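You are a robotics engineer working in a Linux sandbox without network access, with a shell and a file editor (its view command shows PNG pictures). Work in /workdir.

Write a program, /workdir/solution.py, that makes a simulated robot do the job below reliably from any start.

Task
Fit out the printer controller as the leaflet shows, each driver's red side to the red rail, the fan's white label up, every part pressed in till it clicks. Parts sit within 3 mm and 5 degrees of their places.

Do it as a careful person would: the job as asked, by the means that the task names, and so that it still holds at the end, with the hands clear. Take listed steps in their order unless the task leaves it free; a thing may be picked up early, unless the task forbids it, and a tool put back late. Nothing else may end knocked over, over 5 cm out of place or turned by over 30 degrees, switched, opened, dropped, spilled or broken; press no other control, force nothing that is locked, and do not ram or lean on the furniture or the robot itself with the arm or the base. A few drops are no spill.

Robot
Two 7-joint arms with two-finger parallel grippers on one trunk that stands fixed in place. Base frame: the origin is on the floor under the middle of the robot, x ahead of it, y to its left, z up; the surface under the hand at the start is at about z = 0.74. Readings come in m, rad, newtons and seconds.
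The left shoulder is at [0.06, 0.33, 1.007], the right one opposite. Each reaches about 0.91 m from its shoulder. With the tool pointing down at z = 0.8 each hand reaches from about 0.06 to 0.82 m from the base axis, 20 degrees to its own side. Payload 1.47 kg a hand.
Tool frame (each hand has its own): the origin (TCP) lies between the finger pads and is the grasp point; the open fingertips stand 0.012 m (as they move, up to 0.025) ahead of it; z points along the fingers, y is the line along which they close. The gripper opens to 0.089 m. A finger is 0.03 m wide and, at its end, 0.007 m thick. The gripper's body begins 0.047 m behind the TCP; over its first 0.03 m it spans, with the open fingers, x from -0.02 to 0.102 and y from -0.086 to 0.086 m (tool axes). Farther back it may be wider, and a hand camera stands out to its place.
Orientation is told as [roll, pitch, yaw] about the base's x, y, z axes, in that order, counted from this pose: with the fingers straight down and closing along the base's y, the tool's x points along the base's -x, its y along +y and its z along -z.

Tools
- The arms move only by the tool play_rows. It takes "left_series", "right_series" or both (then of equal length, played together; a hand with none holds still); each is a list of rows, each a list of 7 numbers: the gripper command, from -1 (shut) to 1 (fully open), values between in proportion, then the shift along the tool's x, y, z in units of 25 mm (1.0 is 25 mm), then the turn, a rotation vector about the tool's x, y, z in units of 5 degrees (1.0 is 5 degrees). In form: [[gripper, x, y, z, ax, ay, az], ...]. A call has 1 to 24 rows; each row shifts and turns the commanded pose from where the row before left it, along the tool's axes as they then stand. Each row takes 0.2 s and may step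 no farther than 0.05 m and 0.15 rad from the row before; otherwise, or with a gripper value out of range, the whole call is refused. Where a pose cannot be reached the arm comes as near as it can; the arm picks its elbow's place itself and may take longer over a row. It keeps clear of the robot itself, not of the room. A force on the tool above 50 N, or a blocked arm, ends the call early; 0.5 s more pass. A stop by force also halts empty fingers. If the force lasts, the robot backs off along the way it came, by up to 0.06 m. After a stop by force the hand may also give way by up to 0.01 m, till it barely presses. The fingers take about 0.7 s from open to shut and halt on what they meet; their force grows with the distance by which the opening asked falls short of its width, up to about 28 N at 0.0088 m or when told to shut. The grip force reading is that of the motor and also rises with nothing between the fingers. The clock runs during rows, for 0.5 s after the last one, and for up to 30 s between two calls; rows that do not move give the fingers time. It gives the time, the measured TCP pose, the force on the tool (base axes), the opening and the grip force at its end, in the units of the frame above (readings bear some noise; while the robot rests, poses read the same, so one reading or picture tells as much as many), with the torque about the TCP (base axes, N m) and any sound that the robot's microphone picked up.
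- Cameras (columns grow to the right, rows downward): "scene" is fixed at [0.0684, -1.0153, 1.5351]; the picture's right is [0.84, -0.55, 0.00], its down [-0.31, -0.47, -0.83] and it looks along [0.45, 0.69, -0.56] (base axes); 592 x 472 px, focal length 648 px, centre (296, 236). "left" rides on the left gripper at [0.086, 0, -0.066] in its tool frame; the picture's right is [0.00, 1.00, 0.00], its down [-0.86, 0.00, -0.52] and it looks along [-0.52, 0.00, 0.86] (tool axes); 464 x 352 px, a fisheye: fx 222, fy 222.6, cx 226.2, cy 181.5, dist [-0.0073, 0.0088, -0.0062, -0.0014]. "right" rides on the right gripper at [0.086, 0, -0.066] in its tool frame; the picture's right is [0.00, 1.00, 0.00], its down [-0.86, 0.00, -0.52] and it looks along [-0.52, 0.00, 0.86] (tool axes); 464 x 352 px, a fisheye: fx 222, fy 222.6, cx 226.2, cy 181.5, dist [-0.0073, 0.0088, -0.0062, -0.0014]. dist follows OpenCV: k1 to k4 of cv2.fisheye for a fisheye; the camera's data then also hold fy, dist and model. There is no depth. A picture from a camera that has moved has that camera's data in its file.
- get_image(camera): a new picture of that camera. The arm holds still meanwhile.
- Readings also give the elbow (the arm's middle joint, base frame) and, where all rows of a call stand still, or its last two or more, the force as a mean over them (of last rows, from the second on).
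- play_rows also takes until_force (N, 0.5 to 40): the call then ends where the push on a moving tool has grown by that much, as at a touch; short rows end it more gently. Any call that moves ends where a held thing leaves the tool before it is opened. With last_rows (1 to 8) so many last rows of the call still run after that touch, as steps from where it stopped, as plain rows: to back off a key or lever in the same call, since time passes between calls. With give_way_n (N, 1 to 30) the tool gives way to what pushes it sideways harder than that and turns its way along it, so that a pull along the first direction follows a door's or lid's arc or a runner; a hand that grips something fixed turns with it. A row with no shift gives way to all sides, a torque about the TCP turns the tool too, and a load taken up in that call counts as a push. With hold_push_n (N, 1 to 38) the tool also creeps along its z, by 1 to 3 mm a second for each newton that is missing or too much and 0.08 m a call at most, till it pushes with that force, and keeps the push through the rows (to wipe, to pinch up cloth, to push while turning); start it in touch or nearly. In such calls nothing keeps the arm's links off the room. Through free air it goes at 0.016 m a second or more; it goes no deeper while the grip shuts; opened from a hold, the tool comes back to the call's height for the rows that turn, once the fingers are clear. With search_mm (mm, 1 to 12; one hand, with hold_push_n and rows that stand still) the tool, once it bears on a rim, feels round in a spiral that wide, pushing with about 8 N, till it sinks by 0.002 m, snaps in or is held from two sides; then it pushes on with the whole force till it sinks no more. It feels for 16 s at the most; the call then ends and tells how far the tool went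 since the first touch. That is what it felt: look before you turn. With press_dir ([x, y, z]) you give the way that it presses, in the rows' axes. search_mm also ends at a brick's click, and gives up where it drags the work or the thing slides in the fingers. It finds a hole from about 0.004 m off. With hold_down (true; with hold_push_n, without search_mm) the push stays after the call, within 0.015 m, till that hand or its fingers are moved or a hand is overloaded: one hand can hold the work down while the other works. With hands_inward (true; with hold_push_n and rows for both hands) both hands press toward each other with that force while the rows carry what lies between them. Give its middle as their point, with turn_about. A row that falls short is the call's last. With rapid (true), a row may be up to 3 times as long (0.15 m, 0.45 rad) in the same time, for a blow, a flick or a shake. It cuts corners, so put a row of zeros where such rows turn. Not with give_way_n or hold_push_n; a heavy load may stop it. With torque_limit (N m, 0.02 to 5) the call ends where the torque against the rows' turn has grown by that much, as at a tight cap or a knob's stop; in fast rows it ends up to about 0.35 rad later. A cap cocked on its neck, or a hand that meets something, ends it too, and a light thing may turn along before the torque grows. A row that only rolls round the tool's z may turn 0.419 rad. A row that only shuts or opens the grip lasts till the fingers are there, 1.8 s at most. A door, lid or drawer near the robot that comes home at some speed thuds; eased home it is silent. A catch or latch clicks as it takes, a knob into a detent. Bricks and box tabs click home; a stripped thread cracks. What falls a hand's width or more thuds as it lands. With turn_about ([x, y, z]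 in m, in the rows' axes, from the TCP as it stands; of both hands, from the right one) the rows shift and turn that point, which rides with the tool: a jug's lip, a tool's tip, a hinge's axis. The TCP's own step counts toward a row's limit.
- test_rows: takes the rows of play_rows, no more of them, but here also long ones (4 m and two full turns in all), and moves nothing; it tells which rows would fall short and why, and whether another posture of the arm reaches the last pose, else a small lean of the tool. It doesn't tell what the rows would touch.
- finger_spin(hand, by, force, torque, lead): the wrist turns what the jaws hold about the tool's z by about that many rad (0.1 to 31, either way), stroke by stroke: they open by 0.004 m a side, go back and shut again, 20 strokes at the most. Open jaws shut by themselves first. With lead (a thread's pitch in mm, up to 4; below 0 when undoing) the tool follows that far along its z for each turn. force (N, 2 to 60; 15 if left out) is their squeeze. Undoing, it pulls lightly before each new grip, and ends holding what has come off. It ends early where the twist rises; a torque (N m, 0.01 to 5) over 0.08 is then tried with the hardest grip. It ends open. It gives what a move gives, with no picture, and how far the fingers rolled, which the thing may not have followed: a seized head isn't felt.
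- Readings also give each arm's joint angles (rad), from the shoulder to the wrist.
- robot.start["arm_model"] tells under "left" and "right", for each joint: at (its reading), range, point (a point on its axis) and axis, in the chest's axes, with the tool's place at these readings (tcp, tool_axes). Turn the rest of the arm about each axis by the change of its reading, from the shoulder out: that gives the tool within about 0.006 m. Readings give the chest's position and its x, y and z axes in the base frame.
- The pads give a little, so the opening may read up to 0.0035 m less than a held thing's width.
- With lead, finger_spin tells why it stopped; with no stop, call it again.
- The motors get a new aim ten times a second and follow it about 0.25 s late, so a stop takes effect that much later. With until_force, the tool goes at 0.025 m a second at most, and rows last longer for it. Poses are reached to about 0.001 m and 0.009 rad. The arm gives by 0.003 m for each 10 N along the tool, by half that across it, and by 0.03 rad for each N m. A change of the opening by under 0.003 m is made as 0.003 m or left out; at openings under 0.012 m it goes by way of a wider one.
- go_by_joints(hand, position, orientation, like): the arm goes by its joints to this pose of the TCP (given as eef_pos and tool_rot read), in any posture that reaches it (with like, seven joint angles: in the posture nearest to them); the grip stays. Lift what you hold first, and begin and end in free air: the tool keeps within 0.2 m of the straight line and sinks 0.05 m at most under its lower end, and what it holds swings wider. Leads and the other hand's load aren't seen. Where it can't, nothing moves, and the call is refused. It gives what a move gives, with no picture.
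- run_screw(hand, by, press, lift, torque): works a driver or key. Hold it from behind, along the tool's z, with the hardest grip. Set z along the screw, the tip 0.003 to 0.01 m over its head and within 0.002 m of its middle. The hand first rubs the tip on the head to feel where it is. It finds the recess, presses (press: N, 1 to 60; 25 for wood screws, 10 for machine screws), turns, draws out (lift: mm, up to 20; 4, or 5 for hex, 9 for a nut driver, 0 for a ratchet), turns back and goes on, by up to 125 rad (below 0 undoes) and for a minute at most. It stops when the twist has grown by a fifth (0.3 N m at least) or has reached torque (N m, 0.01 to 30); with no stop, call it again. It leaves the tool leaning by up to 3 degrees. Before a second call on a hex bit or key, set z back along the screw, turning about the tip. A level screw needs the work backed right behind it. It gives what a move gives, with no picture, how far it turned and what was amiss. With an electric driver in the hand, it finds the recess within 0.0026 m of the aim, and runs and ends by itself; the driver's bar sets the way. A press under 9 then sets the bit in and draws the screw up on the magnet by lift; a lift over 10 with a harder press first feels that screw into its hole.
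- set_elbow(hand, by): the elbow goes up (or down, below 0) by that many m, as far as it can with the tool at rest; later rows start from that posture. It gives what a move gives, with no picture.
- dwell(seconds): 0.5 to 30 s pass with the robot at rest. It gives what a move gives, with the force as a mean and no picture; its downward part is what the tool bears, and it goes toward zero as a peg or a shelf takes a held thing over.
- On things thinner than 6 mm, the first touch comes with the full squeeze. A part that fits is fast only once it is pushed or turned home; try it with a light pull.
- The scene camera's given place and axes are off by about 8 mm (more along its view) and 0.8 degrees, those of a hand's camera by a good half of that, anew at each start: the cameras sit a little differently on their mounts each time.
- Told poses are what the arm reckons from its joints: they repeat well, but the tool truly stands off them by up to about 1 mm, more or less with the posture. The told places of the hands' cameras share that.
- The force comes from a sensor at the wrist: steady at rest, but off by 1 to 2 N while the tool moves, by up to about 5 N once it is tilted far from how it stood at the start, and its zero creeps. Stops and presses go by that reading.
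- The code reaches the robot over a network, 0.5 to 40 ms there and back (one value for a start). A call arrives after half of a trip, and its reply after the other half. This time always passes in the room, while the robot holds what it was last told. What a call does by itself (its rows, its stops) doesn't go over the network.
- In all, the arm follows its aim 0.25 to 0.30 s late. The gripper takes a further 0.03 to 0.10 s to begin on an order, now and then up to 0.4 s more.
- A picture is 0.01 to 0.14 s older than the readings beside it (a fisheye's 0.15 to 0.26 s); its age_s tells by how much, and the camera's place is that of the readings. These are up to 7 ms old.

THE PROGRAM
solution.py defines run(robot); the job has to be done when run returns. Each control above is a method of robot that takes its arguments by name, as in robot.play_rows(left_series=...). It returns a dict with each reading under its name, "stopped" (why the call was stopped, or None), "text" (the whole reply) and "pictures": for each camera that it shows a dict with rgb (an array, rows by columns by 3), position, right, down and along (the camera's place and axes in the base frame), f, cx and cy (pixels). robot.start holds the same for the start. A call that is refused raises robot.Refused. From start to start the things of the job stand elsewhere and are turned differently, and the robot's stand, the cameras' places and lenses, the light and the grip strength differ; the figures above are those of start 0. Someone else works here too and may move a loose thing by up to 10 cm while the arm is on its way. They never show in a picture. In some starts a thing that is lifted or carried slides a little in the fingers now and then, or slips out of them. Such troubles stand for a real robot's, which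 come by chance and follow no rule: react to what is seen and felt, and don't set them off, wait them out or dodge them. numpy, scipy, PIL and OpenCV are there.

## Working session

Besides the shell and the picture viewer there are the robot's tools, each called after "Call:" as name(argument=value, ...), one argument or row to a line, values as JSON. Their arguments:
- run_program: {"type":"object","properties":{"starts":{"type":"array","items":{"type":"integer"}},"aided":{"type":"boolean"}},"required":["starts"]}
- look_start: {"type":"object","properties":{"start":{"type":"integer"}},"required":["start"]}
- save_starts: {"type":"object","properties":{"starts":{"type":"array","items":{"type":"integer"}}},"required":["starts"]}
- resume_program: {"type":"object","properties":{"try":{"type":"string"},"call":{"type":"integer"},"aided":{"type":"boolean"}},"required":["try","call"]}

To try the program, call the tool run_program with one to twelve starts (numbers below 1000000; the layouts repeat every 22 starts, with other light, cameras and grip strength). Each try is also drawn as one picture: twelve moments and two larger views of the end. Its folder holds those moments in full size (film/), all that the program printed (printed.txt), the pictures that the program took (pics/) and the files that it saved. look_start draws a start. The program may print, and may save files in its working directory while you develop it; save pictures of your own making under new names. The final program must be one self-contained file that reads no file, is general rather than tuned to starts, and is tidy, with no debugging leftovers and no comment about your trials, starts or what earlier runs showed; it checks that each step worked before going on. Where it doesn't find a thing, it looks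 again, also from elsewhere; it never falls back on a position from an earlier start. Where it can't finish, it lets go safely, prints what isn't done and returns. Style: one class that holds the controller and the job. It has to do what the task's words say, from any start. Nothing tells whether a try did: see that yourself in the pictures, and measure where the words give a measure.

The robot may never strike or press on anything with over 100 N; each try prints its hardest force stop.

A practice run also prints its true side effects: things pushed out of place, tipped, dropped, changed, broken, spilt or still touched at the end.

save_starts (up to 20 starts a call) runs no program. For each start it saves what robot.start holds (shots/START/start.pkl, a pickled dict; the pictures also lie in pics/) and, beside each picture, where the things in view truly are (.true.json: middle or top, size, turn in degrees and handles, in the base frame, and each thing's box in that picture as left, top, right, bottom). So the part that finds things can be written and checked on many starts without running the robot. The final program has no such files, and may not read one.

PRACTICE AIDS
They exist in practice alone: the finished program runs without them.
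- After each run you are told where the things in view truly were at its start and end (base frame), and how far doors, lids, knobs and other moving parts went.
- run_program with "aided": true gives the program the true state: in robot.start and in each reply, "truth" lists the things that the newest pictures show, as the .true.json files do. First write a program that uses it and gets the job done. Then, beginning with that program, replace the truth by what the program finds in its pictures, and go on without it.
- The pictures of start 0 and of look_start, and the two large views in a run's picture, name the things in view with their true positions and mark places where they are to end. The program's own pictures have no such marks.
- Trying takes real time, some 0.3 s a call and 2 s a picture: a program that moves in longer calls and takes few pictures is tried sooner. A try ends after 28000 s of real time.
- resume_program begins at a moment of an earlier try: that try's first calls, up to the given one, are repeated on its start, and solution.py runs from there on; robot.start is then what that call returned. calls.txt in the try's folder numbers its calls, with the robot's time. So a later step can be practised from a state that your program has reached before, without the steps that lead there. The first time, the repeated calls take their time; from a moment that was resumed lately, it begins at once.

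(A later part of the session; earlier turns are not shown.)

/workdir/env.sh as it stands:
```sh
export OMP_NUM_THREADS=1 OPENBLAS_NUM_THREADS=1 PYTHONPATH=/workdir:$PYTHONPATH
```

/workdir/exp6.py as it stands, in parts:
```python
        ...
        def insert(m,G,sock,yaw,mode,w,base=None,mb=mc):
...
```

```bash
cd /workdir; cat src/dev_tail.py; ls runs | grep 022; sed -n 40,110p runs/022_start319/log.txt | cut -c1-190
```

```text
import pickle,time,traceback,resource
np.set_printoptions(suppress=True,linewidth=200,precision=1)
def eul(T): return (Rotation.from_matrix(T[:3,:3]@DOWN).as_euler('ZYX')/DEG).round().astype(int)
class Dev(Fitter):
    def __init__(s,robot):
        super().__init__(robot); s.out=open('log.txt','w'); s.log=[]; s.n=0; s.tr=[]; s.fin=''; s.ev=[]; s.p=[]
    def say(s,*a): print('[%d/%d]'%(s.n,len(s.log)),*a,flush=True,file=s.out)
    def err(s,t):
        c=[k for k in s.tr if 'size' in k and t.name.split()[-1].replace('module','wifi') in k['name'].replace('lid fan','fan')]
        if not c: return ''
        k=min(c,key=lambda k:norm(k['centre']-s.middle(t))); return 'TRUE%s t%d'%((s.middle(t)-k['centre'])*1e3,k['tilt'])
    def d(s,t): return 'None' if t is None else '%s%s@%s t%d s%.1f %s'%(t.name,'(odd)' if t.odd else '',(s.middle(t)*1e3).round().astype(int),tilt(t.pose)/DEG,t.sureness,s.err(t))
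    def note(s,w,*a):
        mm=lambda T:untwist(T)/np.repeat([MM,DEG],3)
        if w=='travel': return
        elif w=='finalists': s.fin=' '.join('%s%d:t%d:c%d'%('o'*t.odd,t.merit-max(k.merit for k in a[0]),tilt(t.pose)/DEG,100*t.clarity) for t in sorted(a[0],key=lambda t:-t.merit))
        elif w=='inspect': s.say('inspect',s.d(a[1]) if a[1] else a[0].name+' NOT FOUND at %s'%(s.middle(a[0])*1e3).round(),'|',s.fin[:60])
        elif w=='track': s.say('  track',s.d(a[0]),'moved',(s.middle(a[0])-put(a[1],a[0].kind.model.middle))*1e3,rotvec(a[0].pose@inv(a[1]))/DEG,'s%.1f a%d'%a[2:4],'c%.2f'%s.clarity(a[0],a[4]))
        elif w=='track lost': s.say('  TRACK LOST',s.d(a[0]),'s%.1f a%d'%a[2:4],'c%.2f'%s.clarity(a[0],a[4]))
        elif w=='survey': s.say('survey',*['\n     '+s.d(t) for t in s.things[6:]])
        elif w=='plan':
            t,m=a; s.say(' plan',t.name,'NONE' if m is None else '%s w%.0f/%.0f %s ROUGH c%.1f'%(m.hand,m.width,m.openings[0],eul(t.pose@m.grasp),m.cost) if m.rough else '%s w%.0f %s>%s t%d gap%.1f %s c%.1f'%(m.hand,m.width,eul(t.pose@m.grasp),eul(m.end@m.grasp)[:2],tilt(m.end)/DEG,m.gap*1e3,'ROUGH' if m.rough else 'SEAT' if m.seat else 'holder' if m.base else (m.end[:2,3]*1e3).round(),m.cost))
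        elif w in('lower','drag'): s.say(' ',w,(s.tool(a[0])-a[1])[:3,3]*1e3,rotvec(s.tool(a[0])@inv(a[1]))/DEG,'F',np.array(s.reading[a[0]+'_force']),'stop' if s.reading['stopped'] else '','w%.1f'%s.width(a[0])); s.goal=a[1]
        elif w=='press': s.say('  press',a[1],(s.tool(a[0])-s.goal)[:3,3]*1e3,rotvec(s.tool(a[0])@inv(s.goal))/DEG,'F',np.array(s.reading[a[0]+'_force']),'CLICK' if s.clicked else '')
        elif w=='gripped': s.say('  gripped %.1f want %.1f'%(s.width(a[0]),a[1].width))
        elif w=='set down': s.say('  set down',s.d(a[1]),'ok' if a[0].inspected else 'UNSURE',(s.middle(a[1])-put(a[2],a[0].kind.model.middle))*1e3 if a[1] else '',s.fin)
        elif w=='slide': s.say('  slide',a[1]/[MM,MM,DEG],s.err(a[0]))
        elif w=='confirm': s.say('  confirm',s.d(a[0]),'off',mm(inv(a[1].pose)@a[0].pose),'s%.1f c%.2f'%a[2:],'yaw',[(k['yaw'],k['tilt']) for k in s.tr if 'size' in k and norm(k['centre']-s.middle(a[0]))<.005],round(np.arctan2(*a[0].pose[1::-1,0])/DEG))
        elif w=='case': s.say('case shift',a[0]*1e3,[t.name for t in a[1]])
        elif w=='dropped': s.say('DROPPED',a[0].name)
        else: s.say(w.upper(),*a)
        if w=='inspect' and a[1]: s.update(*a)
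        if w in('track','inspect','slide','confirm','set down','survey','plan','track lost'): s.ev.append((w,s.n,len(s.log),[(t.name,t.pose,t.odd,t.inspected,t.seat and (t.seat.base,t.seat.pose),t is s.held,t is a[0] if a else False) for t in s.things],s.board))
    def set_aside(s,thing,move): s.say('SET ASIDE',thing.name,'w%.1f'%s.width(move.hand)); return super().set_aside(thing,move)
    def rake(s,t):
        c=s.named('case')[0]; L=inv(c.pose)@t.pose; ok=super().rake(t); M=inv(c.pose)@t.pose
        if ok: s.say('RAKED',t.name,*['%s y%.0f'%(put(K,t.kind.model.middle)*1e3,np.arctan2(K[1,0],K[0,0])/DEG) for K in(L,M)])
        return ok
    def overview(s,shift=0.): s.say('OVERVIEW'); return super().overview(shift)
    def call(s,control,**k):
        s.n+=1; ok=super().call(control,**k)
        if s.reading.get('heard') and s.reading['heard']!='snap': s.say('   HEARD',s.reading['heard'])
        if ok is False and 'as much as was asked' not in s.reading['stopped']: s.say('   STOP',control,s.reading['stopped'][:150])
        return ok
    def travel(s,hand,target):
        ok=super().travel(hand,target)
        if not ok: s.say('   TRAVEL FAILED',hand,target[:3,3]*1e3,eul(target),'at',s.tool(hand)[:3,3]*1e3,eul(s.tool(hand)))
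        return ok
    def snap(s,hand):
        r=s.robot.get_image(camera=hand); p=r['pictures'][hand]; s.n+=1
        s.log.append(dict(hand=hand,tool=s.tool(hand),width=s.width(hand),tag=None,truth=r.get('truth')))
        s.tr=(s.tr if len(s.log)<9 else [])+(r.get('truth') or [])
        return Record(hand=hand,lens=s.lenses[hand],image=p['rgb']*np.float32(s.gains[hand]/255),tool=s.tool(hand),fingers=finger_model(s.width(hand)))
def run(robot):
    t0=time.time(); f=Dev(robot)
    try: f.run()
    except Exception as e: open('trace.txt','w').write(traceback.format_exc()); print('Traceback',repr(e),[x.lineno for x in traceback.extract_tb(e.__traceback__)])
    finally:
        print('calls',f.n,'pics',len(f.log),'cpu %.0f'%time.process_time(),'clock',f.reading['clock'],'MB',resource.getrusage(0).ru_maxrss//1024,'real %.0f'%(time.time()-t0))
        st={k:v for k,v in robot.start.items() if k!='text'}; pickle.dump(dict(start=st,log=f.log,ev=f.ev,state=(f.mounts,f.gains,f.board,f.ground,f.table)),open('log.pkl','wb'))
022_start308
022_start309
022_start310
022_start311
022_start312
022_start314
022_start316
022_start318
022_start319
022_start320
022_start322
022_start326
[107/23] inspect blue driver@[589 -71 748] t102 s2.2 TRUE[ 0.  -0.3 -0.1] t103 | 0:t102:c41 o-12:t103:c44 o-13:t103:c44 o-23:t102:c43 -330:t1
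[107/23]  plan blue driver right w14 [-124   58    0]>[105 -33] t11 gap3.3 [462. 239.] c4.2
[112/24]   track blue fuse@[608 -23 742] t90 s1.6 TRUE[-0.3 -0.1 -0.6] t90 moved [0.4 0.3 0. ] [-0.   0.  -0.5] s1.7 a335 c0.26
[112/24]   track blue driver@[589 -71 748] t102 s2.2 TRUE[-0.3 -0.4  0.1] t103 moved [-0.3 -0.1  0.2] [ 0.   0.  -0.4] s2.7 a400 c0.37
[112/24]  plan blue driver right w14 [-124   58    0]>[105 -33] t11 gap3.3 [462. 239.] c3.2
[116/24]   lower [-0.2  0.4 -0.2] [ 0.1 -0.  -0. ] F [ 0.3  1.2 -0.6]  w29.5
[117/24]   gripped 14.0 want 13.9
[120/24] REFUSED it found no way there; nothing moved
[122/24]    STOP go_by_joints stopped (right hand): the held thing left the tool; the commanded pose is now the measured one
[122/24]    TRAVEL FAILED right [466.7 219.9 799.8] [105 -33   0] at [495.9 175.  849.6] [136 -24 -20]
[122/24] SET ASIDE blue driver w0.0
[122/24] DROPPED blue driver
[141/28] inspect blue driver(odd)@[595 195 749] t82 s2.0 TRUE[-0.3  0.1  0.3] t81 | o0:t82:c40 o-1:t77:c40 o-2:t81:c40 o-17:t79:c41 -565:t102:c2
[151/30] inspect blue driver(odd)@[595 195 750] t81 s1.7 TRUE[ 0.  -0.1  0.7] t81 | o0:t81:c43 o-10:t78:c41 o-13:t83:c44 o-46:t80:c39 o-422:t80:
[151/30]  plan blue driver right w14 [-93  41  -2]>[  0 -34] t6 gap6.3 [460. 241.] c4.6
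[156/31]   TRACK LOST red fuse@[589 199 742] t90 s0.8 TRUE[-8.  18.3 -0.6] t90 s-0.6 a126 c0.01
[164/33] inspect red fuse@[598 181 742] t90 s2.0 TRUE[ 1.4 -0.4 -0.6] t90 | 0:t90:c37 o-28:t98:c39 o-66:t74:c34 -78:t89:c35 o-98:t75:c38
[164/33]   track blue driver(odd)@[596 195 750] t82 s1.7 TRUE[ 0.9 -0.5  1.4] t81 moved [ 0.9 -0.4  0.7] [ 0.9 -1.6  0.2] s2.2 a408 c0.44
[164/33]  plan blue driver right w14 [-91  42   0]>[  0 -34] t6 gap2.8 [460. 241.] c4.6
[169/34]   track blue driver(odd)@[596 194 750] t81 s1.7 TRUE[ 0.9 -0.6  1.1] t81 moved [-0.  -0.1 -0.3] [-0.9 -1.2 -0.2] s2.1 a405 c0.42
[169/34]  plan blue driver right w14 [-90  41   2]>[  0 -34] t6 gap3.0 [460. 241.] c3.5
[173/34]   lower [-0.1  0.3  0.6] [ 0.  -0.5 -0.4] F [-0.3  0.6 -0.4]  w24.8
[174/34]   gripped 14.0 want 13.9
[178/34]    HEARD thud
[178/34]    STOP play_rows stopped in row 4 (right hand): the held thing left the tool; the commanded pose is now the measured one
[178/34]    TRAVEL FAILED right [437.3 241.  797.4] [  0 -34   0] at [437.5 240.3 807.4] [  0 -34   0]
[178/34] SET ASIDE blue driver w0.0
[178/34] DROPPED blue driver
[179/34]    HEARD thud
[193/37]   track case@[675  68 761] t0 s2.0 TRUE[-0.1  0.1 -1.3] t0 moved [-1.3  0.1 -1. ] [ 0.2  0.1 -0. ] s2.0 a10070 c0.34
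[197/38]   track case@[675  67 762] t0 s2.0 TRUE[ 0.1 -1.1  0.1] t0 moved [-1.2 -1.1  0.3] [-0.4  0.3 -0.1] s1.6 a15588 c0.43
[197/38] inspect blue driver NOT FOUND at [614. 136. 751.] | 
[201/39]   track case@[675  68 761] t0 s2.0 TRUE[ 0.2  0.  -1.2] t0 moved [-1.1 -0.  -1. ] [ 0.3 -0.1  0.1] s2.1 a9062 c0.34
[205/40]   track case@[674  67 761] t0 s2.0 TRUE[-0.8 -1.1 -0.5] t0 moved [-2.  -1.1 -0.2] [-0.2  0.3 -0.2] s1.5 a16507 c0.42
[205/40] inspect blue driver NOT FOUND at [617. 154. 751.] | 
[213/42] inspect blue driver NOT FOUND at [614. 208. 751.] | 
[213/42] OVERVIEW
[256/52] inspect blue driver NOT FOUND at [767. 298. 795.] | 
[264/54] inspect blue driver NOT FOUND at [680. 298. 763.] | 
[271/56] inspect blue driver NOT FOUND at [695. 286. 763.] | 
[280/58] inspect blue fuse NOT FOUND at [ 887. -188.  761.] | 
[287/60] inspect blue fuse NOT FOUND at [ 887. -206.  761.] | 
[294/62] inspect blue fuse NOT FOUND at [ 887. -239.  761.] | 
[294/62] survey 
     plug@[ 758 -266  758] t89 s1.6 TRUE[0.4 0.4 0.4] t90 
     plug@[ 838 -199  758] t90 s1.5 TRUE[0.5 0.4 0.4] t90 
     plug@[ 743 -213  758] t89 s1.6 TRUE[0.7 0.8 0.4] t90 
     wifi module@[654 295 767] t0 s0.6 TRUE[-0.4 -0.1 -0. ] t0 
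     fan@[829 -53 762] t0 s1.4 TRUE[-1.2 -0.2 -0. ] t0 
     case@[676  68 762] t0 s2.0 TRUE[ 1.2  0.  -0.3] t0 
     red fuse@[598 181 742] t90 s2.0 TRUE[ 1.4 -0.4 -0.6] t90 
     plug holder@[784 -76 756] t0 s1.0  
     plug holder@[ 784 -126  756] t0 s1.0  
     plug holder@[ 784 -176  756] t0 s1.0  
     fuse holder@[652 188 756] t0 s1.0  
     fuse holder@[652 238 756] t0 s1.0  
     wifi holder@[652 293 756] t0 s1.0 
[294/62] OVERVIEW
[335/71]   track case@[676  67 762] t0 s2.0 TRUE[ 0.8 -0.6  0.4] t0 moved [-0.4 -0.6  0.7] [ 0.2  0.  -0.1] s2.2 a17576 c0.34
[339/72]   track case@[676  68 764] t0 s2.0 TRUE[ 1.3 -0.   1.8] t0 moved [ 0.1 -0.   2. ] [ 0.2 -0.1 -0.1] s2.3 a16072 c0.34
[343/73]   track case@[676  67 762] t0 s2.0 TRUE[ 0.7 -0.7  0.3] t0 moved [-0.5 -0.7  0.6] [-0. -0. -0.] s2.3 a15043 c0.35
[347/74]   track case@[676  68 763] t0 s2.0 TRUE[ 1.2 -0.4  1.3] t0 moved [-0.  -0.4  1.5] [ 0.3 -0.1 -0.2] s1.8 a15879 c0.37
[351/75]   track case@[676  68 764] t0 s2.0 TRUE[ 1.3 -0.3  1.8] t0 moved [ 0.  -0.3  2.1] [ 0.1  0.2 -0. ] s2.1 a10994 c0.37
[351/75] inspect blue driver NOT FOUND at [719.  -8. 773.] | 
[355/76]   track case@[676  68 763] t0 s2.0 TRUE[ 1.1 -0.3  0.6] t0 moved [-0.1 -0.3  0.9] [-0.1 -0.3 -0.2] s1.8 a13528 c0.36
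[359/77]   track case@[676  68 763] t0 s2.0 TRUE[0.7 0.2 1.5] t0 moved [-0.5  0.2  1.7] [0.  0.1 0.1] s2.3 a13170 c0.32
[359/77] inspect blue driver NOT FOUND at [719.  -8. 773.] | 
[363/78]   track case@[676  68 763] t0 s2.0 TRUE[ 0.8 -0.2  0.8] t0 moved [-0.4 -0.2  1. ] [ 0.1 -0.1 -0. ] s2.2 a16555 c0.36
[367/79]   track case@[676  68 762] t0 s2.0 TRUE[ 1.2 -0.1  0.4] t0 moved [-0.  -0.1  0.7] [ 0.1 -0.3 -0.2] s1.9 a15689 c0.39
[367/79] inspect blue driver NOT FOUND at [671.  -8. 773.] | 
[371/80]   track case@[677  67 762] t0 s2.0 TRUE[ 1.5 -0.7  0.2] t0 moved [ 0.3 -0.7  0.5] [ 0.3 -0.5  0.1] s1.9 a11200 c0.40
```

```bash
cd /workdir; cat src/b_shapes.py | sed -n 60,201p; cat src/d_grasps.py
```

```text
           'wifi holder': [(-235, -105)]}
BOARD = np.array([660, 280, 12]) * MM
CASE_RIM = 9.9
LID_TOP = 28


def case_model():
    solids = frame('grey', (0, 0), (164.3, 104.4), 1.9, (-10.5, CASE_RIM))
    solids += [box('grey', span(166), span(106), (-10.5, -8.5)), box('pcb', span(154.3), span(94.3), (-1.6, 0)),
               box('black', span(13.5, -5), span(13.5, -7), (0, 1.7), solid=False)]
    solids += [disc('silver', 2, (-62 + 11 * i, -6), 3.1, (0, 5.2), True) for i in range(4)]
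    solids += frame('white', WIFI_SOCKET, (20.6, 2.4), 3.1, (0, 7.9), 1.2)
    for (x, y), colour in zip(DRIVER_SOCKETS, ['blue'] * 3 + ['yellow'] * 2):
        solids += frame('black', (x, y), (13.6, 19.2), 3.05, (0, 8), 1.4, 'red')
        solids.append(box(colour, span(19.3, x), span(6.3, 8.85), (0, .1), solid=False))
    for x, y in PLUG_SOCKETS:
        solids += frame('green', (x, y), (14.3, 8.3), 3.2, (0, 8.9), 1.3)
        solids.append(box('pcb', span(14.3, x), span(8.3, y), (0, .1), solid=False))
    for (x, y), colour in zip(FUSE_SOCKETS, ('red', 'blue')):
        solids += frame('black', (x, y), (15.1, 2.3), 3.05, (0, 7.8), 1.2)
        solids += [box(colour, span(21, x), span(6.4, -40.2), (0, .1), solid=False),
                   box('black', span(15.1, x), span(2.3, y), (0, .1), solid=False)]
    return model(solids)


def holder_model(inner):
    return model(frame('grey', (0, 0), inner, 3.2, (0, 8.5), .8) + [box('wood', span(inner[0]), span(inner[1]), (0, .1), solid=False)])


def driver_model(colour):
    return model([box('pins', span(13.2), span(18.8), (0, 5.9)), box(colour, span(15.1), span(20.6), (5.65, 8.9)),
                  box('red', (-8.2, -4.5), span(20.7), (5.45, 9.4)), box('black', (4.5, 8.2), span(20.7), (5.45, 9.4)),
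                  box(colour, span(10.7), span(13.9), (5.9, 22.3))])


def plug_model():
    solids = [box('green', span(13.8), span(7.85), (0, 9.2)), box('green', span(17.3), span(12.7), (8.2, 22.6))]
    for s in (-1, 1):
        solids += [disc('dark', 1, (s * 4.05, 15.9), 2, span(16)),
                   box('dark', span(4.3, s * 4.1), span(4.2), (21.6, 22.7), solid=False)]
    return model(solids)


def fuse_model(colour):
    return model([box('silver', span(14.4), span(1.8), (0, 7.3)), box(colour, span(18.8), span(4.8), (6.3, 18.8))])


def wifi_model():
    return model([box('yellow', span(20), span(2), (0, 11.9)), box('purple', span(24.4), span(1.8), (10, 28)),
                  box('silver', span(16.2), span(5.2), (13.5, 21.2)), box('black', span(24.4), span(4.8), (7.6, 11.9))])


def lid_model():
    solids = [box('orange', span(168), span(108), (0, LID_TOP)), box('orange', span(160), span(100), (-6, 0)),
              disc('dark', 2, (0, 0), 16.4, (27, 28.1))]
    solids += frame('orange', (0, 0), (40.8, 40.8), 3, (27, 38), 1)
    solids += [box('dark', span(1.5, s * (40 + 7 * i)), span(60), (27, 28.1), solid=False) for s in (-1, 1) for i in range(6)]
    return model(solids)


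def fan_model():
    return model([box('grey', span(40), span(40), (0, 19.9)), disc('black', 2, (0, 0), 17.9, (-.05, 19.95)),
                  disc('black', 2, (0, 0), 8.7, (-.1, 20)), disc('white', 2, (0, 0), 7.7, (1, 20.1))])


def tip_reach(width):
    """How far the fingertips stand ahead of the TCP at an opening (mm)."""
    return np.sqrt(55 ** 2 - ((width - 17) / 2) ** 2) - 29.9


def finger_model(width):
    tip, a, solids = tip_reach(width), width / 2, []
    for s in (-1, 1):
        for half, y, z in ((14.7, (a, a + 2.2), (tip - 39.2, tip - 1.6)), (15.5, (a + 2.2, a + 7.2), (tip - 40.2, tip))):
            bevels = [((k, 0, 1), (k * (half - 2.4), 0, z[1])) for k in (-1, 1)]
            solids.append(box('black', span(2 * half), np.multiply(s, y), z, bevels))
        solids += [box('black', span(15.2), (s * (a + 6), s * (a + 14)), (tip - 50, tip - 12)),
                   disc('black', 0, (s * (a + 10.9), tip - 46.3), 5.15, span(27.9))]
    return model(solids)


def shell(boxes, step):
    """Points on the faces of boxes (mm)."""
    points = []
    for spans in boxes:
        low, high = np.sort(spans, 1).T
        inside = grid(*[np.linspace(a, b, int(np.ceil((b - a) / step)) + 1) for a, b in zip(low, high)])
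        points.append(inside[(np.isclose(inside, low) | np.isclose(inside, high)).any(1)])
    return np.vstack(points) * MM


@functools.lru_cache(None)
def hand_outline(width, opening):
    """Points on the fingers, as they sweep from opening to width, and on the rest of the hand."""
    tip, a, b = tip_reach(width), width / 2, opening / 2
    fingers = [(span(30), (s * (a + 1), s * (b + 7.2)), (tip - 24, tip)) for s in (-1, 1)]
    fingers += [(span(15.2), (s * (b + 10), s * (b + 14)), (tip - 24, tip - 12)) for s in (-1, 1)]
    body = [(span(24), (s * (a + 4), s * (b + 12)), (tip - 42, tip - 26)) for s in (-1, 1)]
    body += [(span(30), span(2 * b + 44), (-47, tip - 44)), (span(40), span(2 * b + 84), (-77, -44)),
             (span(76), span(104), (-130, -68)), ((-58, -35), span(32), (-120, -83)), ((35, 109), span(44), (-105, -60))]
    return shell(fingers, 4.5), np.r_[shell(body, 15), shell([(span(100), span(110), (-320, -130))], 50)]


def kind(shape, colour, rests, turns=2, sockets=(), slack=None, holder=None, perch=0.):
    """rests: the directions that may point up on a flat top; turns: the order of its symmetry;
    slack: the tilt (degrees) from which it falls upright; perch: its height when it stands in its holder."""
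    large = shape.size[0] > .1
    return Record(model=shape, colour=MATERIAL[colour], rests=[np.divide(up, norm(up)) for up in rests], turns=turns,
                  sockets=sockets, slack=slack, holder=holder, perch=perch * MM, large=large,
                  skin=shell(shape.corners[:, [0, 7]].transpose(0, 2, 1) / MM, max(3, shape.size[0] / MM / 12)),
                  hull=shell([np.transpose([shape.middle - shape.size / 2, shape.middle + shape.size / 2]) / MM], 12),
                  groups=None, stances=None)


DRIVER_RESTS = [Z, (1, 0, -.225), (-1, 0, -.225), (0, 1, -.265), (0, -1, -.265), -Z]
KINDS = {
    'case': kind(case_model(), 'pcb', [Z], 1),
    'blue driver': kind(driver_model('blue'), 'blue', DRIVER_RESTS, 1, DRIVER_SOCKETS[:3], slack=18),
    'yellow driver': kind(driver_model('yellow'), 'yellow', DRIVER_RESTS, 1, DRIVER_SOCKETS[3:], slack=18),
    'plug': kind(plug_model(), 'green', [Z, Y, X, -Z], 2, PLUG_SOCKETS, slack=6),
    'red fuse': kind(fuse_model('red'), 'red', [Y, X, -Z], 2, FUSE_SOCKETS[:1], holder='fuse holder', perch=2),
    'blue fuse': kind(fuse_model('blue'), 'blue', [Y, X, -Z], 2, FUSE_SOCKETS[1:], holder='fuse holder', perch=2),
    'wifi module': kind(wifi_model(), 'purple', [Y, X], 2, [WIFI_SOCKET], holder='wifi holder', perch=1),
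    'lid': kind(lid_model(), 'orange', [Z], 2, [(0, 0)]),
    'fan': kind(fan_model(), 'black', [Z, X, -Z], 4, [(0, 0)]),
    'plug holder': kind(holder_model((15.3, 9.3)), 'grey', [Z]),
    'fuse holder': kind(holder_model((15.9, 3.3)), 'grey', [Z]),
    'wifi holder': kind(holder_model((21.9, 3.4)), 'grey', [Z]),
}
PARTS = [name for name in KINDS if KINDS[name].sockets]


def same_colour(name):
    return [other for other in KINDS if KINDS[other].colour == KINDS[name].colour]


def resting(shape, rotation, place):
    """Poses in which the shape's middle lies over place and its lowest corner at place's height."""
    offset = rotation @ shape.middle
    offset[..., 2] = (rotation[..., 2, :] @ shape.corners.reshape(-1, 3).T).min(-1)
    return pose(rotation, place - offset)



# ---------------------------------------------------------------- grasps

def pad_contact(face):
    """For each place of a pad's tip over a depth raster of 0.5 mm: the level it meets and the area (mm2) it touches."""
    level = cv2.dilate(face, np.ones((73, 61), np.uint8), anchor=(30, 72))
    area = np.zeros_like(face)
    for height in np.unique(face)[1:]:
        touched = cv2.boxFilter(np.float32(face > height - .35), -1, (61, 73), anchor=(30, 72), normalize=False,
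                                borderType=cv2.BORDER_CONSTANT)
        area[level == height] = touched[level == height] / 4
    near = np.ones((5, 5), np.uint8)
    return level, cv2.erode(area, near) * (cv2.dilate(level, near) - cv2.erode(level, near) < .4)


def grasp_groups(shape):
    """The ways to pinch a shape that hold with an error of 1 mm, grouped by the tool's turn and the width."""
    low, high, middle = shape.corners[:, 0] / MM, shape.corners[:, 7] / MM, shape.middle / MM
    half = int(min(norm(shape.size) / MM / 2, 36)) + 14
    steps, groups = np.arange(-half, half + .1, .5), []
    for axis, closing in enumerate(np.eye(3)):
        others = [k for k in range(3) if k != axis]
        narrow = high[:, axis] - low[:, axis] < 80
        opening = max(high[narrow, axis].max() - low[narrow, axis].min() + 4.5, 12.5)
        for angle in np.arange(0, 360, 5) * DEG:
            along = rot(angle * closing) @ (Y if axis == 2 else -Z)
            across = np.cross(closing, along)
            raster = middle + steps[:, None, None] * along + steps[:, None] * across
            inside = np.all([(raster[..., k, None] >= low[:, k]) & (raster[..., k, None] <= high[:, k]) for k in others], 0)
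            (a, area_a), (b, area_b) = (pad_contact(np.float32(np.where(inside, side, -99).max(-1)))
                                        for side in (high[:, axis], -low[:, axis]))
            raster[..., axis] = (a - b) / 2
            depth = steps[inside.any((1, 2))].max() + 4
            keep = np.ix_(np.flatnonzero(steps < depth)[::2], np.flatnonzero(steps % 1.5 == 0))
            widths, areas, places = np.round(a + b)[keep], np.minimum(area_a, area_b)[keep], raster[keep]
            for rounded in np.unique(widths[(areas > 4) & (widths < 80) & (widths > (axis == 2) * (opening - 6))]):
                chosen = (widths == rounded) & (areas > 4)
                width = float((a + b)[keep][chosen].max())
                groups += [Record(turn=np.transpose([s * across, s * closing, along]), width=width, opening=opening,
                                  places=(places[chosen] - tip_reach(width) * along) * MM, cost=14 / areas[chosen] + (width < 4))
                           for s in (1, -1)]
    return groups


PAD_EDGE = np.r_[grid(np.linspace(-15, 15, 16), [0]), grid([-15, 15], np.arange(-2, -25, -2.5))]
RIB_EDGE = np.r_[grid(np.linspace(-7.6, 7.6, 7), [-12]), grid([-7.6, 7.6], [-15, -18, -21, -24])]


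def rate_pinches(trials, points, middle, maps):
    """Rates pinches (yaw, pitch, shift along and across the pads, opening, gap shut to) of points round a middle (mm),
    with the fingers as low as each height map allows. Gives the ratings, and the tool poses and widths on the first map."""
    yaw, pitch, along, across, opening, shut = trials.T
    turns, outline = np.float32(rot(np.outer(yaw * DEG, Z)) @ rot(np.outer(pitch * DEG, Y)) @ DOWN), []
    for edge, sweep in ((PAD_EDGE, np.linspace(shut / 2, opening / 2 + 7, 10, axis=1)), (RIB_EDGE, opening[:, None] / 2 + [10, 14])):
        edges = np.broadcast_arrays(edge[:, 0], np.c_[sweep, -sweep][..., None], edge[:, 1])
        outline.append(np.stack(edges, -1).reshape(len(trials), -1, 3))
    tips, rating = np.c_[along, across, 0 * along][:, None], 0
    world = middle + np.float32(np.hstack(outline) + tips) @ turns.transpose(0, 2, 1) * MM
    for heights in maps[::-1]:
        lift = np.maximum((heights[cells(world)] - world[..., 2]).max(1) / MM + .2, -8)
        x, y, z = (points @ turns - tips - lift[:, None, None] * turns[:, 2:]).transpose(2, 0, 1)
        depth = np.clip(np.minimum(15 - abs(x), -z - .5), -1, 4)
        sides = [np.where(depth > .5, s * y, -99).max(1) for s in (1, -1)]
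        width = np.maximum(sum(sides), 0)
        bite = np.min([np.where(s * y > (side - 2 - .1 * width)[:, None], depth, 0).max(1) for s, side in zip((1, -1), sides)], 0)
        slack = opening / 2 - np.where(depth > -1, abs(y), 0).max(1)
        unswept = np.maximum(shut / 2 + .7 - np.maximum(np.minimum(*sides), 0), 0)
        rating += (bite + 4 * np.maximum(depth, 0).mean(1) ** .5 - 2 * np.maximum(2 - slack, 0) - 2 * unswept
                   - .08 * width - .02 * opening - (pitch / 50) ** 2) / len(maps)
    offsets = (turns @ np.c_[along, across, -tip_reach(width)][..., None])[..., 0] + np.outer(lift, Z)
    return rating, pose(turns, middle + offsets * MM), width


def pinches(shape, T, maps, seed):
    """Good ways to pinch a shape that lies anyhow, by random search: their ratings, tool poses, widths and openings."""
    random, middle, count = np.random.default_rng(seed), put(T, shape.middle), 9000
    points = shell(shape.corners[:, [0, 7]].transpose(0, 2, 1) / MM, max(2, shape.size[0] / MM / 12))
    points = np.float32((put(T, points) - middle) / MM)
    yaw, across = random.uniform(0, 180, count), random.normal(0, 2, count)
    extents = points[:, :2] @ [-np.sin(yaw * DEG), np.cos(yaw * DEG)]
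    widths = np.ptp(extents, axis=0)
    trials = np.c_[yaw, random.uniform(-55, 55, count), random.uniform(-18, 18, count), extents.max(0) - widths / 2 + across,
                   widths + 4 + 2 * abs(across), widths * random.uniform(.3, .9, count)]
    for stage in range(10):
        flat = trials.reshape(-1, 6)
        ratings = np.hstack([rate_pinches(some, points, middle, maps)[0] for some in np.array_split(flat, len(flat) // 400)])
        best = trials[np.arange(80), ratings.reshape(80, -1).argmax(1)] if stage else trials[np.argsort(-ratings)[:80]]
        trials = best[:, None] + random.normal(0, 1, (80, 20, 6)) * [4, 5, 2, 1, 1.2, 1.5] * .8 ** stage * (np.arange(20) > 0)[:, None]
        trials = np.clip(trials, [-360, -58, -99, -99, 12.5, 0], [360, 58, 99, 99, 88, 88])
    return (*rate_pinches(best, points, middle, maps), best[:, 4])
```

```bash
cd /workdir; ls runs/022_start319 runs/022_start319/film; sed -n 170,182p runs/022_start319/calls.txt | cut -c1-330; cat tmp/v1.py
```

```text
runs/022_start319:
calls.txt
film
film.png
log.pkl
log.txt
pics
printed.txt
solution.py

runs/022_start319/film:
00_0s.png
01_127s.png
02_338s.png
03_816s.png
04_1267s.png
05_1939s.png
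06_2644s.png
07_3431s.png
08_4226s.png
09_5204s.png
10_6395s.png
11_7846s.png
170 310.0 s play_rows
171 311.5 s play_rows
172 313.7 s play_rows
173 315.0 s play_rows
174 316.6 s play_rows
175 318.2 s play_rows
176 320.7 s go_by_joints
177 321.9 s play_rows
178 323.2 s play_rows
179 324.0 s go_by_joints
180 325.2 s play_rows
181 327.1 s go_by_joints
182 328.2 s play_rows
import sys; sys.path.insert(0,'/workdir')
from off import *
f=Off('runs/%s/log.pkl'%sys.argv[1]); f.mounts,f.gains,f.board,f.ground,f.table=f.D['state']
ims=[]
for i in map(int,sys.argv[2:]):
    v=f.view(i); im=(255*np.clip(v.image[...,::-1],0,1)**.8).astype(np.uint8).copy(); cv2.putText(im,str(i),(2,12),0,.45,(255,255,255)); ims.append(im)
    print(i,[(k['name'],k['centre'],k['tilt']) for k in f.L[i]['truth'] if 'size' in k and os.environ.get('N','wifi') in k['name']])
tile(ims,3,'tmp/show.png')
```

View /workdir/runs/022_start319/film/02_338s.png

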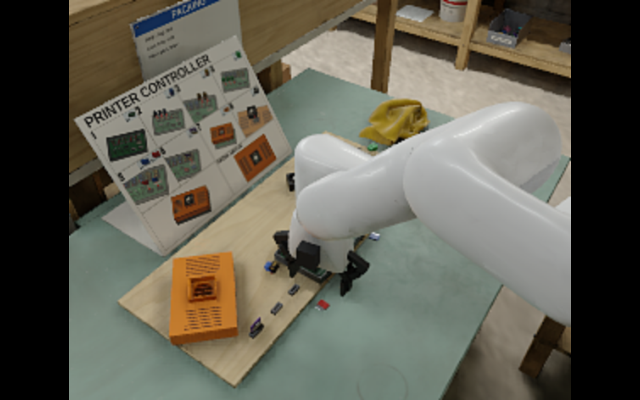

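```bash
cd /workdir; . ./env.sh; cat off.py; cat > tmp/edge.py <<'E'
import sys,glob; sys.path.insert(0,'/workdir')
import pickle,numpy as np,cv2
for d in sorted(glob.glob('runs/02[012]_start*/log.pkl'),key=lambda d:int(d.split('start')[1].split('/')[0])%22):
    D=pickle.load(open(d,'rb')); m,g,board,ground,table=D['state']
    n=int(d.split('start')[1].split('/')[0])
    xs=.1+.003*np.arange(table.shape[0]); ys=-.75+.003*np.arange(table.shape[1])
    e=[xs[table[:,abs(ys-y).argmin()].argmax()] for y in(-.24,0,.24)]
    print(n%22,n,'board',board[:2,3].round(3),'yaw %.0f'%np.degrees(np.arctan2(board[1,0],board[0,0])),'front of free table',np.round(e,3))
E
python tmp/edge.py
```

```text
import pickle,time,glob,sys,os
SRC=sorted(f[:-3] for f in os.listdir('/workdir/src') if f[1]=='_')
def load_src(names=None): return ''.join(open('/workdir/src/%s.py'%n).read() for n in (names.split() if names else SRC))
open('/tmp/prog_%d.py'%os.getpid(),'w').write(load_src()); exec(compile(load_src(),'/tmp/prog_%d.py'%os.getpid(),'exec'))
np.set_printoptions(suppress=True,linewidth=190,precision=2)
def logfile(n): return sorted(glob.glob('/workdir/runs/*_start%d/log.pkl'%n))[0]
class Off(Fitter):
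    def __init__(s,n):
        s.D=D=pickle.load(open(logfile(n) if isinstance(n,int) else n,'rb')); super().__init__(Record(start=D['start'])); s.L=D['log']; s.P=sorted(glob.glob(os.path.dirname(logfile(n) if isinstance(n,int) else n)+'/pics/*.png'),key=lambda p:int(os.path.basename(p).split('_')[0]))[3:]
    def view(s,i):
        l=dict(s.L[i]); l['rgb']=l['rgb'] if 'rgb' in l else cv2.imread(s.P[i])[...,::-1]; return Record(hand=l['hand'],lens=s.lenses[l['hand']],image=l['rgb']*np.float32(s.gains[l['hand']]/255),tool=l['tool'],fingers=finger_model(l['width']))
    def overview(s,shift=0): s.V=[s.view(i) for i in range(8)]; return s.V
    def truth(s,ids=range(8)): return list({(t['name'],tuple(t['centre'])):t for i in ids for t in s.L[i]['truth']}.values())
    def note(s,*a): print(*a)
    def draw(s,v,things,area=None,scale=1):
        area=np.r_[0,0,v.lens.size] if area is None else area
        faces,_=render(v.lens,s.items(v,things)[1:],area,2); im=cv2.resize(np.ascontiguousarray(crop(v.image,area)[...,::-1]),None,fx=scale,fy=scale,interpolation=cv2.INTER_CUBIC); im=(255*np.clip(im,0,1)**.8).astype(np.uint8)
        f=cv2.medianBlur(cv2.resize(faces.astype(np.float32),im.shape[1::-1],interpolation=cv2.INTER_NEAREST),3); e=cv2.morphologyEx(f,cv2.MORPH_GRADIENT,np.ones((2,2)))>0; im[e]=im[e]//2+np.array([127,0,127],np.uint8); return im
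def tile(ims,c,out):
    h=max(i.shape[0] for i in ims); w=max(i.shape[1] for i in ims); ims=[np.pad(i,((0,h-i.shape[0]),(0,w-i.shape[1]),(0,0))) for i in ims]
    while len(ims)%c: ims.append(ims[0]*0)
    cv2.imwrite(out,np.vstack([np.hstack(ims[i:i+c]) for i in range(0,len(ims),c)]))
def restore(f,e):
    """set f.things from an event record; returns the subject"""
    f.mounts,f.gains,f.board,f.ground,f.table=f.D['state']; f.things=[]; sub=None; f.held=None; b=e[4] if len(e)>4 else f.board; f.board=None; f.map_board(b); f.things=[]
    for name,T,odd,ins,seat,held,me in e[3]:
        t=f.thing(name,T,odd=odd,inspected=ins,seat=seat and Record(base=seat[0],pose=seat[1])); f.things.append(t)
        if me: sub=t
        if held: f.held=t
    return sub
def seat_of(f,name):
    n=sum(bool(t.seat) for t in f.named(name)); base,h=('lid',LID_TOP) if name=='fan' else ('case',CASE_RIM if name=='lid' else .5)
    return Record(base=base,pose=pose(position=np.array([*KINDS[name].sockets[n],h])*MM))
0 308 board [ 0.658 -0.089] yaw -90 front of free table [0.277 0.277 0.283]
1 309 board [0.713 0.018] yaw -91 front of free table [0.325 0.328 0.328]
1 221 board [0.712 0.017] yaw -91 front of free table [0.31 0.31 0.31]
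2 310 board [ 0.662 -0.059] yaw -91 front of free table [0.28 0.28 0.28]
3 311 board [ 0.614 -0.048] yaw -91 front of free table [0.229 0.241 0.232]
4 224 board [0.66 0.01] yaw -90 front of free table [0.259 0.268 0.253]
4 312 board [0.658 0.01 ] yaw -90 front of free table [0.28  0.283 0.28 ]
5 225 board [ 0.608 -0.039] yaw -90 front of free table [0.229 0.244 0.229]
5 203 board [ 0.61  -0.041] yaw -90 front of free table [0.211 0.217 0.217]
6 314 board [ 0.611 -0.014] yaw -90 front of free table [0.229 0.244 0.232]
7 205 board [ 0.61  -0.038] yaw -90 front of free table [0.211 0.229 0.214]
7 227 board [ 0.61  -0.041] yaw -90 front of free table [0.226 0.238 0.223]
8 228 board [ 0.708 -0.038] yaw -90 front of free table [0.304 0.307 0.307]
8 316 board [ 0.709 -0.041] yaw -90 front of free table [0.325 0.328 0.328]
9 207 board [0.605 0.01 ] yaw -90 front of free table [0.208 0.217 0.211]
9 229 board [0.606 0.009] yaw -89 front of free table [0.208 0.22  0.217]
10 318 board [ 0.61  -0.041] yaw -90 front of free table [0.229 0.25  0.232]
11 319 board [0.758 0.058] yaw -90 front of free table [0.37  0.373 0.373]
11 209 board [0.759 0.058] yaw -90 front of free table [0.355 0.355 0.355]
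12 320 board [0.658 0.007] yaw -90 front of free table [0.28  0.277 0.277]
12 232 board [0.658 0.01 ] yaw -90 front of free table [0.262 0.262 0.259]
13 233 board [0.66 0.01] yaw -90 front of free table [0.265 0.268 0.262]
13 211 board [0.659 0.01 ] yaw -90 front of free table [0.265 0.262 0.259]
14 322 board [ 0.668 -0.021] yaw -90 front of free table [0.28  0.277 0.286]
15 213 board [ 0.61  -0.041] yaw -90 front of free table [0.214 0.217 0.214]
15 235 board [ 0.61  -0.041] yaw -90 front of free table [0.226 0.244 0.229]
16 214 board [ 0.663 -0.149] yaw -90 front of free table [0.259 0.259 0.262]
16 236 board [ 0.662 -0.149] yaw -90 front of free table [0.268 0.262 0.256]
17 215 board [ 0.709 -0.044] yaw -90 front of free table [0.307 0.307 0.31 ]
18 216 board [ 0.759 -0.14 ] yaw -90 front of free table [0.355 0.346 0.358]
18 326 board [ 0.759 -0.14 ] yaw -90 front of free table [0.373 0.376 0.376]
19 239 board [ 0.658 -0.089] yaw -90 front of free table [0.262 0.268 0.262]
19 217 board [ 0.66  -0.092] yaw -90 front of free table [0.259 0.259 0.262]
20 218 board [0.664 0.016] yaw -92 front of free table [0.163 0.262 0.262]
20 240 board [0.663 0.016] yaw -92 front of free table [0.262 0.265 0.259]
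21 219 board [ 0.706 -0.042] yaw -88 front of free table [0.307 0.307 0.235]
```

```bash
cd /workdir; grep -n "red fuse\|FITTED\|case shift" runs/022_start319/log.txt | cut -c1-170 | sed -n 1,200p | awk 'NR>8' | tail -42; cat runs/022_start319/printed.txt; cat src/dev_drop.py
```

```text
1040:[3219/670] inspect red fuse@[597 181 743] t90 s2.2 TRUE[ 0.1  0.5 -0.4] t90 | 0:t90:c34 o-49:t90:c37 -50:t89:c29 -75:t89:c50 o-84:t84:c37 
1041:[3219/670]  plan red fuse left w20/29 [-90   0   0] ROUGH c-6.5
1043:[3224/671]   track red fuse@[597 180 743] t90 s2.2 TRUE[ 0.5 -0.5 -0.3] t90 moved [ 0.4 -1.   0.1] [ 0.  -0.   0.1] s2.0 a306 c0.33
1044:[3224/671]  plan red fuse left w20/24 [-90   1   0] ROUGH c-6.8
1047:[3240/673] inspect red fuse@[605 181 742] t90 s2.2 TRUE[-0.1 -0.6 -0.6] t90 | 0:t90:c37 o-42:t96:c44 o-72:t82:c34 -135:t89:c41 -146:t89:c2
1048:[3240/673]  plan red fuse NONE
1049:[3248/675] inspect red fuse@[605 182 742] t89 s2.0 TRUE[-0.5 -0.3 -0.6] t90 | 0:t89:c27 o-57:t84:c25 -65:t90:c26 o-78:t72:c22 -81:t89:c31 
1050:[3248/675]  plan red fuse NONE
1051:[3256/677] inspect red fuse@[605 182 742] t89 s1.9 TRUE[ 0.3 -0.1 -0.6] t90 | 0:t89:c39 o-37:t81:c37 o-71:t93:c39 o-117:t84:c30 -125:t89:c
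1052:[3256/677]  plan red fuse NONE
1053:[3263/679] inspect red fuse@[605 182 742] t89 s1.8 TRUE[ 0.3 -0.1 -0.5] t90 | 0:t89:c38 o-13:t81:c38 o-67:t95:c34 o-77:t98:c33 o-89:t83:c2
1054:[3263/679]  plan red fuse NONE
1055:[3270/681] inspect red fuse@[606 182 743] t89 s1.9 TRUE[ 0.7  0.1 -0.4] t90 | 0:t89:c38 -6:t90:c35 o-11:t83:c36 o-12:t89:c37 o-68:t74:c26 
1056:[3270/681]  plan red fuse NONE
1057:[3277/683] inspect red fuse@[605 182 743] t89 s1.9 TRUE[ 0.4 -0.2 -0.4] t90 | 0:t89:c38 -11:t90:c34 o-29:t85:c37 o-51:t94:c37 -118:t89:c26
1058:[3277/683]  plan red fuse NONE
1059:[3284/685] inspect red fuse@[605 182 742] t89 s1.8 TRUE[ 0.5 -0.  -0.5] t90 | 0:t89:c37 o-11:t83:c36 o-47:t94:c36 o-59:t74:c26 o-73:t98:c3
1060:[3284/685]  plan red fuse NONE
1061:[3291/687] inspect red fuse@[606 182 743] t89 s1.8 TRUE[ 0.7 -0.  -0.4] t90 | o0:t88:c37 o-1:t83:c36 -12:t89:c37 o-56:t74:c27 o-133:t102:c
1062:[3291/687]  plan red fuse NONE
1063:[3298/689] inspect red fuse@[605 182 743] t89 s2.1 TRUE[ 0.3 -0.5 -0.4] t90 | 0:t89:c30 o-5:t90:c33 -32:t90:c25 o-65:t84:c27 o-100:t67:c22
1064:[3298/689]  plan red fuse NONE
1065:[3305/691] inspect red fuse@[605 181 743] t90 s2.0 TRUE[ 0.1 -0.6 -0.3] t90 | 0:t90:c34 o-41:t89:c34 o-64:t78:c28 o-69:t93:c31 -74:t89:c27
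1066:[3305/691]  plan red fuse NONE
1067:[3312/693] inspect red fuse@[605 181 742] t90 s2.1 TRUE[-0.3 -0.9 -0.5] t90 | 0:t90:c40 o-33:t90:c41 -41:t90:c35 o-57:t80:c35 o-100:t86:c3
1068:[3312/693]  plan red fuse NONE
1069:[3319/695] inspect red fuse@[605 181 742] t90 s2.1 TRUE[-0.3 -0.9 -0.6] t90 | 0:t90:c41 o-42:t90:c42 o-60:t93:c41 o-68:t80:c35 -76:t89:c29
1070:[3319/695]  plan red fuse NONE
1071:[3326/697] inspect red fuse@[605 181 742] t90 s2.1 TRUE[-0.2 -0.7 -0.5] t90 | 0:t90:c39 -29:t89:c33 o-46:t89:c41 o-52:t93:c40 o-61:t79:c35
1072:[3326/697]  plan red fuse NONE
1073:[3333/699] inspect red fuse@[605 181 743] t90 s2.1 TRUE[-0.3 -0.7 -0.4] t90 | 0:t90:c38 o-20:t91:c42 o-37:t88:c37 -53:t89:c28 o-118:t74:c3
1074:[3333/699]  plan red fuse NONE
1075:[3340/701] inspect red fuse@[605 181 742] t90 s2.1 TRUE[-0.2 -0.7 -0.5] t90 | 0:t90:c42 -38:t89:c33 o-41:t94:c44 o-64:t84:c36 -122:t89:c38
1076:[3340/701]  plan red fuse NONE
1077:[3347/703] inspect red fuse@[605 181 743] t90 s2.1 TRUE[-0.5 -0.9 -0.5] t90 | 0:t90:c39 o-54:t90:c43 -62:t89:c29 o-72:t79:c33 -128:t90:c30
1078:[3347/703]  plan red fuse NONE
1079:[3354/705] inspect red fuse@[605 181 742] t90 s2.1 TRUE[-0.2 -0.7 -0.5] t90 | 0:t90:c38 o-18:t90:c41 o-32:t93:c39 -47:t89:c28 o-49:t79:c34
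1080:[3354/705] GAVE UP red fuse (24, -29)
1222:[3720/762] FITTED blue fuse (57, -29)
1280:[3865/783] FITTED wifi module (52, -3)
1294:[3896/788] FITTED lid (0, 0)
1360:[4108/815] FITTED fan (0, 0)
Not fitted: ['blue driver', 'red fuse']
calls 4110 pics 815 cpu 2619 clock 7846.2 MB 375 real 10086
class GiveUp(Exception): pass
Plain=Dev
class Dev(Plain):
    def run(s):
        s.rng=np.random.default_rng(int(abs(s.joints('left')).sum()*1e5)+int(s.robot.start['pictures']['left']['rgb'].sum()))
        jobs=[(name,socket) for name in PARTS for socket in KINDS[name].sockets]
        P={'blue driver':0,'yellow driver':0,'plug':0,'red fuse':1,'blue fuse':1,'wifi module':1,'lid':0,'fan':3}; failed=[]
        for i,job in enumerate(jobs):
            if 'lid' in failed: break
            s.quota=int(P[job[0]])+int(s.rng.random()<P[job[0]]%1); s.count=0; s.job=job[0]
            try: ok=s.fit(*job,jobs[i:])
            except GiveUp: ok=False
            if ok: s.note('fitted',*job)
            else:
                s.say('GAVE UP',*job); failed.append(job[0])
                for t in s.named(job[0]): t.seat=Record(base='case',pose=inv(s.named('case')[0].pose)@t.pose)
        for hand in SIDE: s.park(hand)
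        print('Not fitted: '+str(failed) if failed else 'All parts are fitted.')
    def transfer(s,thing,seat):
        s.count+=1
        if s.count>18: raise GiveUp
        return super().transfer(thing,seat)
    def deliver(s,thing,move):
        if not(move.seat and s.quota): return super().deliver(thing,move)
        s.quota-=1; hand=move.hand; big=thing.name in('lid','fan')
        aim=put(move.base.pose,np.r_[s.rng.uniform(-1,1,2)*([.02,.02] if s.quota==2 else [.07,.045]),0] if big else [s.rng.uniform(-.012,.028),s.rng.uniform(-.008,0),0])
        step=rot(s.rng.uniform(0,6.3)*Z)@X*s.rng.uniform(0,.015 if big else .004)
        target=move.end@move.grasp; target=shifted(target,(aim-target[:3,3])*[1,1,0]-2*step+Z*s.rng.uniform(.025,.05))
        if s.hover(hand,target,0):
            d=list(s.tool(hand)[:3,:3].T@step/.025)+[0,0,0]; g=min(1,(move.width+14)/44.5-1)
            s.call('play_rows',**{hand+'_series':[[-1]+d]+[[g]+d]*4}); s.grip(hand,0)
            s.say('DRILL',thing.name,put(inv(move.base.pose),aim)*1e3)
        return False
```

```bash
cd /workdir; grep -n "wifi" runs/022_start318/log.txt | cut -c1-150 | tail -50 | head -36; cat runs/022_start318/printed.txt
```

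```text
504:[1249/198]  plan wifi module left w10/36 [ 82 -38   0] ROUGH c2.2
506:[1254/199]   track wifi module(odd)@[538 -25 766] t72 s1.4 TRUE[-0.   0.5  0.2] t77 moved [-0.   0.3 -0.3] [ 0.5  1.8 -0.3] s1.4 a121 c0.35
507:[1254/199]  plan wifi module NONE
510:[1262/201] inspect wifi module(odd)@[538 -25 766] t74 s1.4 TRUE[-0.3  0.2  0.4] t77 | o0:t74:c48 o-10:t76:c49 o-14:t78:c52 -103:t89:c47 o-464:t72:
513:[1270/203] inspect wifi module(odd)@[538 -25 767] t75 s1.5 TRUE[-0.1  0.1  0.7] t77 | o0:t75:c51 o-5:t76:c52 o-34:t74:c49 o-71:t79:c53 -177:t89:c4
514:[1270/203]  plan wifi module NONE
517:[1278/205] inspect wifi module(odd)@[538 -25 767] t74 s1.7 TRUE[-0.2 -0.1  0.8] t77 | o0:t74:c49 o-3:t75:c50 o-4:t74:c50 o-15:t72:c50 o-52:t74:c47
520:[1286/207] inspect wifi module(odd)@[538 -25 767] t75 s1.6 TRUE[-0.2 -0.1  0.9] t77 | o0:t75:c51 o0:t75:c51 o-15:t73:c50 -144:t89:c49
521:[1286/207]  plan wifi module left w22/41 [ 86 -11   0] ROUGH c0.0
523:[1291/208]   track wifi module(odd)@[538 -25 767] t75 s1.6 TRUE[-0.2 -0.1  0.8] t77 moved [ 0.1 -0.1  0.1] [ 0.1  0.3 -1.3] s1.4 a322 c0.44
524:[1291/208]  plan wifi module left w20/40 [ 85 -13   0] ROUGH c-1.7
529:[1307/210] inspect wifi module@[546 -24 765] t89 s1.2 TRUE[-0.6 -0.4 -0.1] t90 | 0:t89:c48 o-75:t84:c49 o-79:t84:c48 o-566:t100:c39 o-612:t81
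532:[1318/212] inspect wifi module@[546 -24 765] t89 s1.5 TRUE[-0.6 -0.5 -0. ] t90 | 0:t89:c48 o-101:t87:c48
536:[1330/213] RAKED wifi module [-6.6 -1.7  2.6] y-75 [12.  -5.   2.7] y-52
540:[1344/217] inspect wifi module@[557 -25 765] t89 s1.4 TRUE[ 0.3  0.6 -0.3] t90 | 0:t89:c41 o-74:t89:c41 o-79:t89:c41 o-809:t55:c24 o-1044:t32
543:[1355/219] inspect wifi module@[557 -25 765] t89 s1.3 TRUE[ 0.4  0.6 -0.3] t90 | 0:t89:c46 o-71:t86:c45
544:[1355/219]  plan wifi module NONE
547:[1363/221] inspect wifi module@[557 -25 765] t89 s1.3 TRUE[ 0.4  0.7 -0.3] t90 | 0:t89:c49 o-82:t84:c47 o-85:t84:c47 o-709:t81:c34 o-764:t51:
550:[1371/223] inspect wifi module@[557 -25 765] t89 s1.7 TRUE[ 0.4  0.6 -0.3] t90 | 0:t89:c49 -2:t89:c48 o-90:t85:c48 o-95:t85:c48
554:[1386/224] RAKED wifi module [ 3.9 -2.4  2.6] y-64 [12.  -5.   2.6] y-26
558:[1400/228] inspect wifi module@[559 -25 765] t89 s1.5 TRUE[ 0.2  1.  -0.3] t90 | 0:t89:c42 o-84:t89:c42 o-88:t89:c42 o-784:t84:c29 o-1090:t35
561:[1408/230] inspect wifi module@[559 -25 765] t89 s1.6 TRUE[ 0.3  1.  -0.2] t90 | 0:t89:c46 o-83:t89:c46 o-83:t89:c46
562:[1408/230]  plan wifi module NONE
565:[1416/232] inspect wifi module@[559 -25 765] t89 s1.9 TRUE[ 0.3  1.  -0.3] t90 | 0:t89:c46 o-120:t90:c46 o-125:t89:c45 o-150:t91:c43 o-243:t8
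568:[1424/234] inspect wifi module@[559 -25 765] t89 s1.5 TRUE[ 0.3  0.9 -0.2] t90 | 0:t89:c46 o-86:t87:c45
572:[1436/235] RAKED wifi module [ 6.1 -2.1  2.6] y-61 [12.  -5.   2.6] y-24
576:[1450/239] inspect wifi module@[560 -26 767] t90 s1.1 TRUE[ 0.2 -0.7  1.8] t90 | o0:t89:c40 -224:t90:c32 o-536:t86:c31 o-921:t37:c20 o-1211:t
579:[1458/241] inspect wifi module@[560 -25 765] t89 s1.4 TRUE[-0.  -0.3 -0.3] t90 | 0:t89:c48 o-72:t90:c48
580:[1458/241]  plan wifi module NONE
583:[1466/243] inspect wifi module@[560 -25 765] t89 s1.3 TRUE[-0.1 -0.3 -0.3] t90 | 0:t89:c44 o-75:t88:c44 o-664:t84:c32 o-1025:t38:c22 o-1076:t
586:[1474/245] inspect wifi module@[560 -25 765] t89 s1.5 TRUE[-0.1 -0.3 -0.3] t90 | 0:t89:c47 o-78:t92:c47
590:[1486/246] RAKED wifi module [ 6.5 -1.9  2.6] y-59 [12.  -5.   2.6] y-24
594:[1500/250] inspect wifi module@[560 -25 764] t90 s2.0 TRUE[ 0.1 -0.3 -0.6] t90 | 0:t90:c43 o-117:t90:c44 o-184:t90:c41 o-247:t89:c41 o-803:t6
597:[1508/252] inspect wifi module@[560 -25 764] t89 s1.5 TRUE[ 0.2 -0.3 -0.5] t90 | 0:t89:c46 o-91:t87:c46
598:[1508/252]  plan wifi module NONE
601:[1515/254] inspect wifi module@[560 -25 764] t89 s2.0 TRUE[ 0.3 -0.3 -0.5] t90 | 0:t89:c42 o-80:t95:c42 o-89:t91:c40 o-351:t99:c36
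Not fitted: ['wifi module']
calls 2050 pics 344 cpu 1009 clock 3697.4 MB 391 real 5645
```

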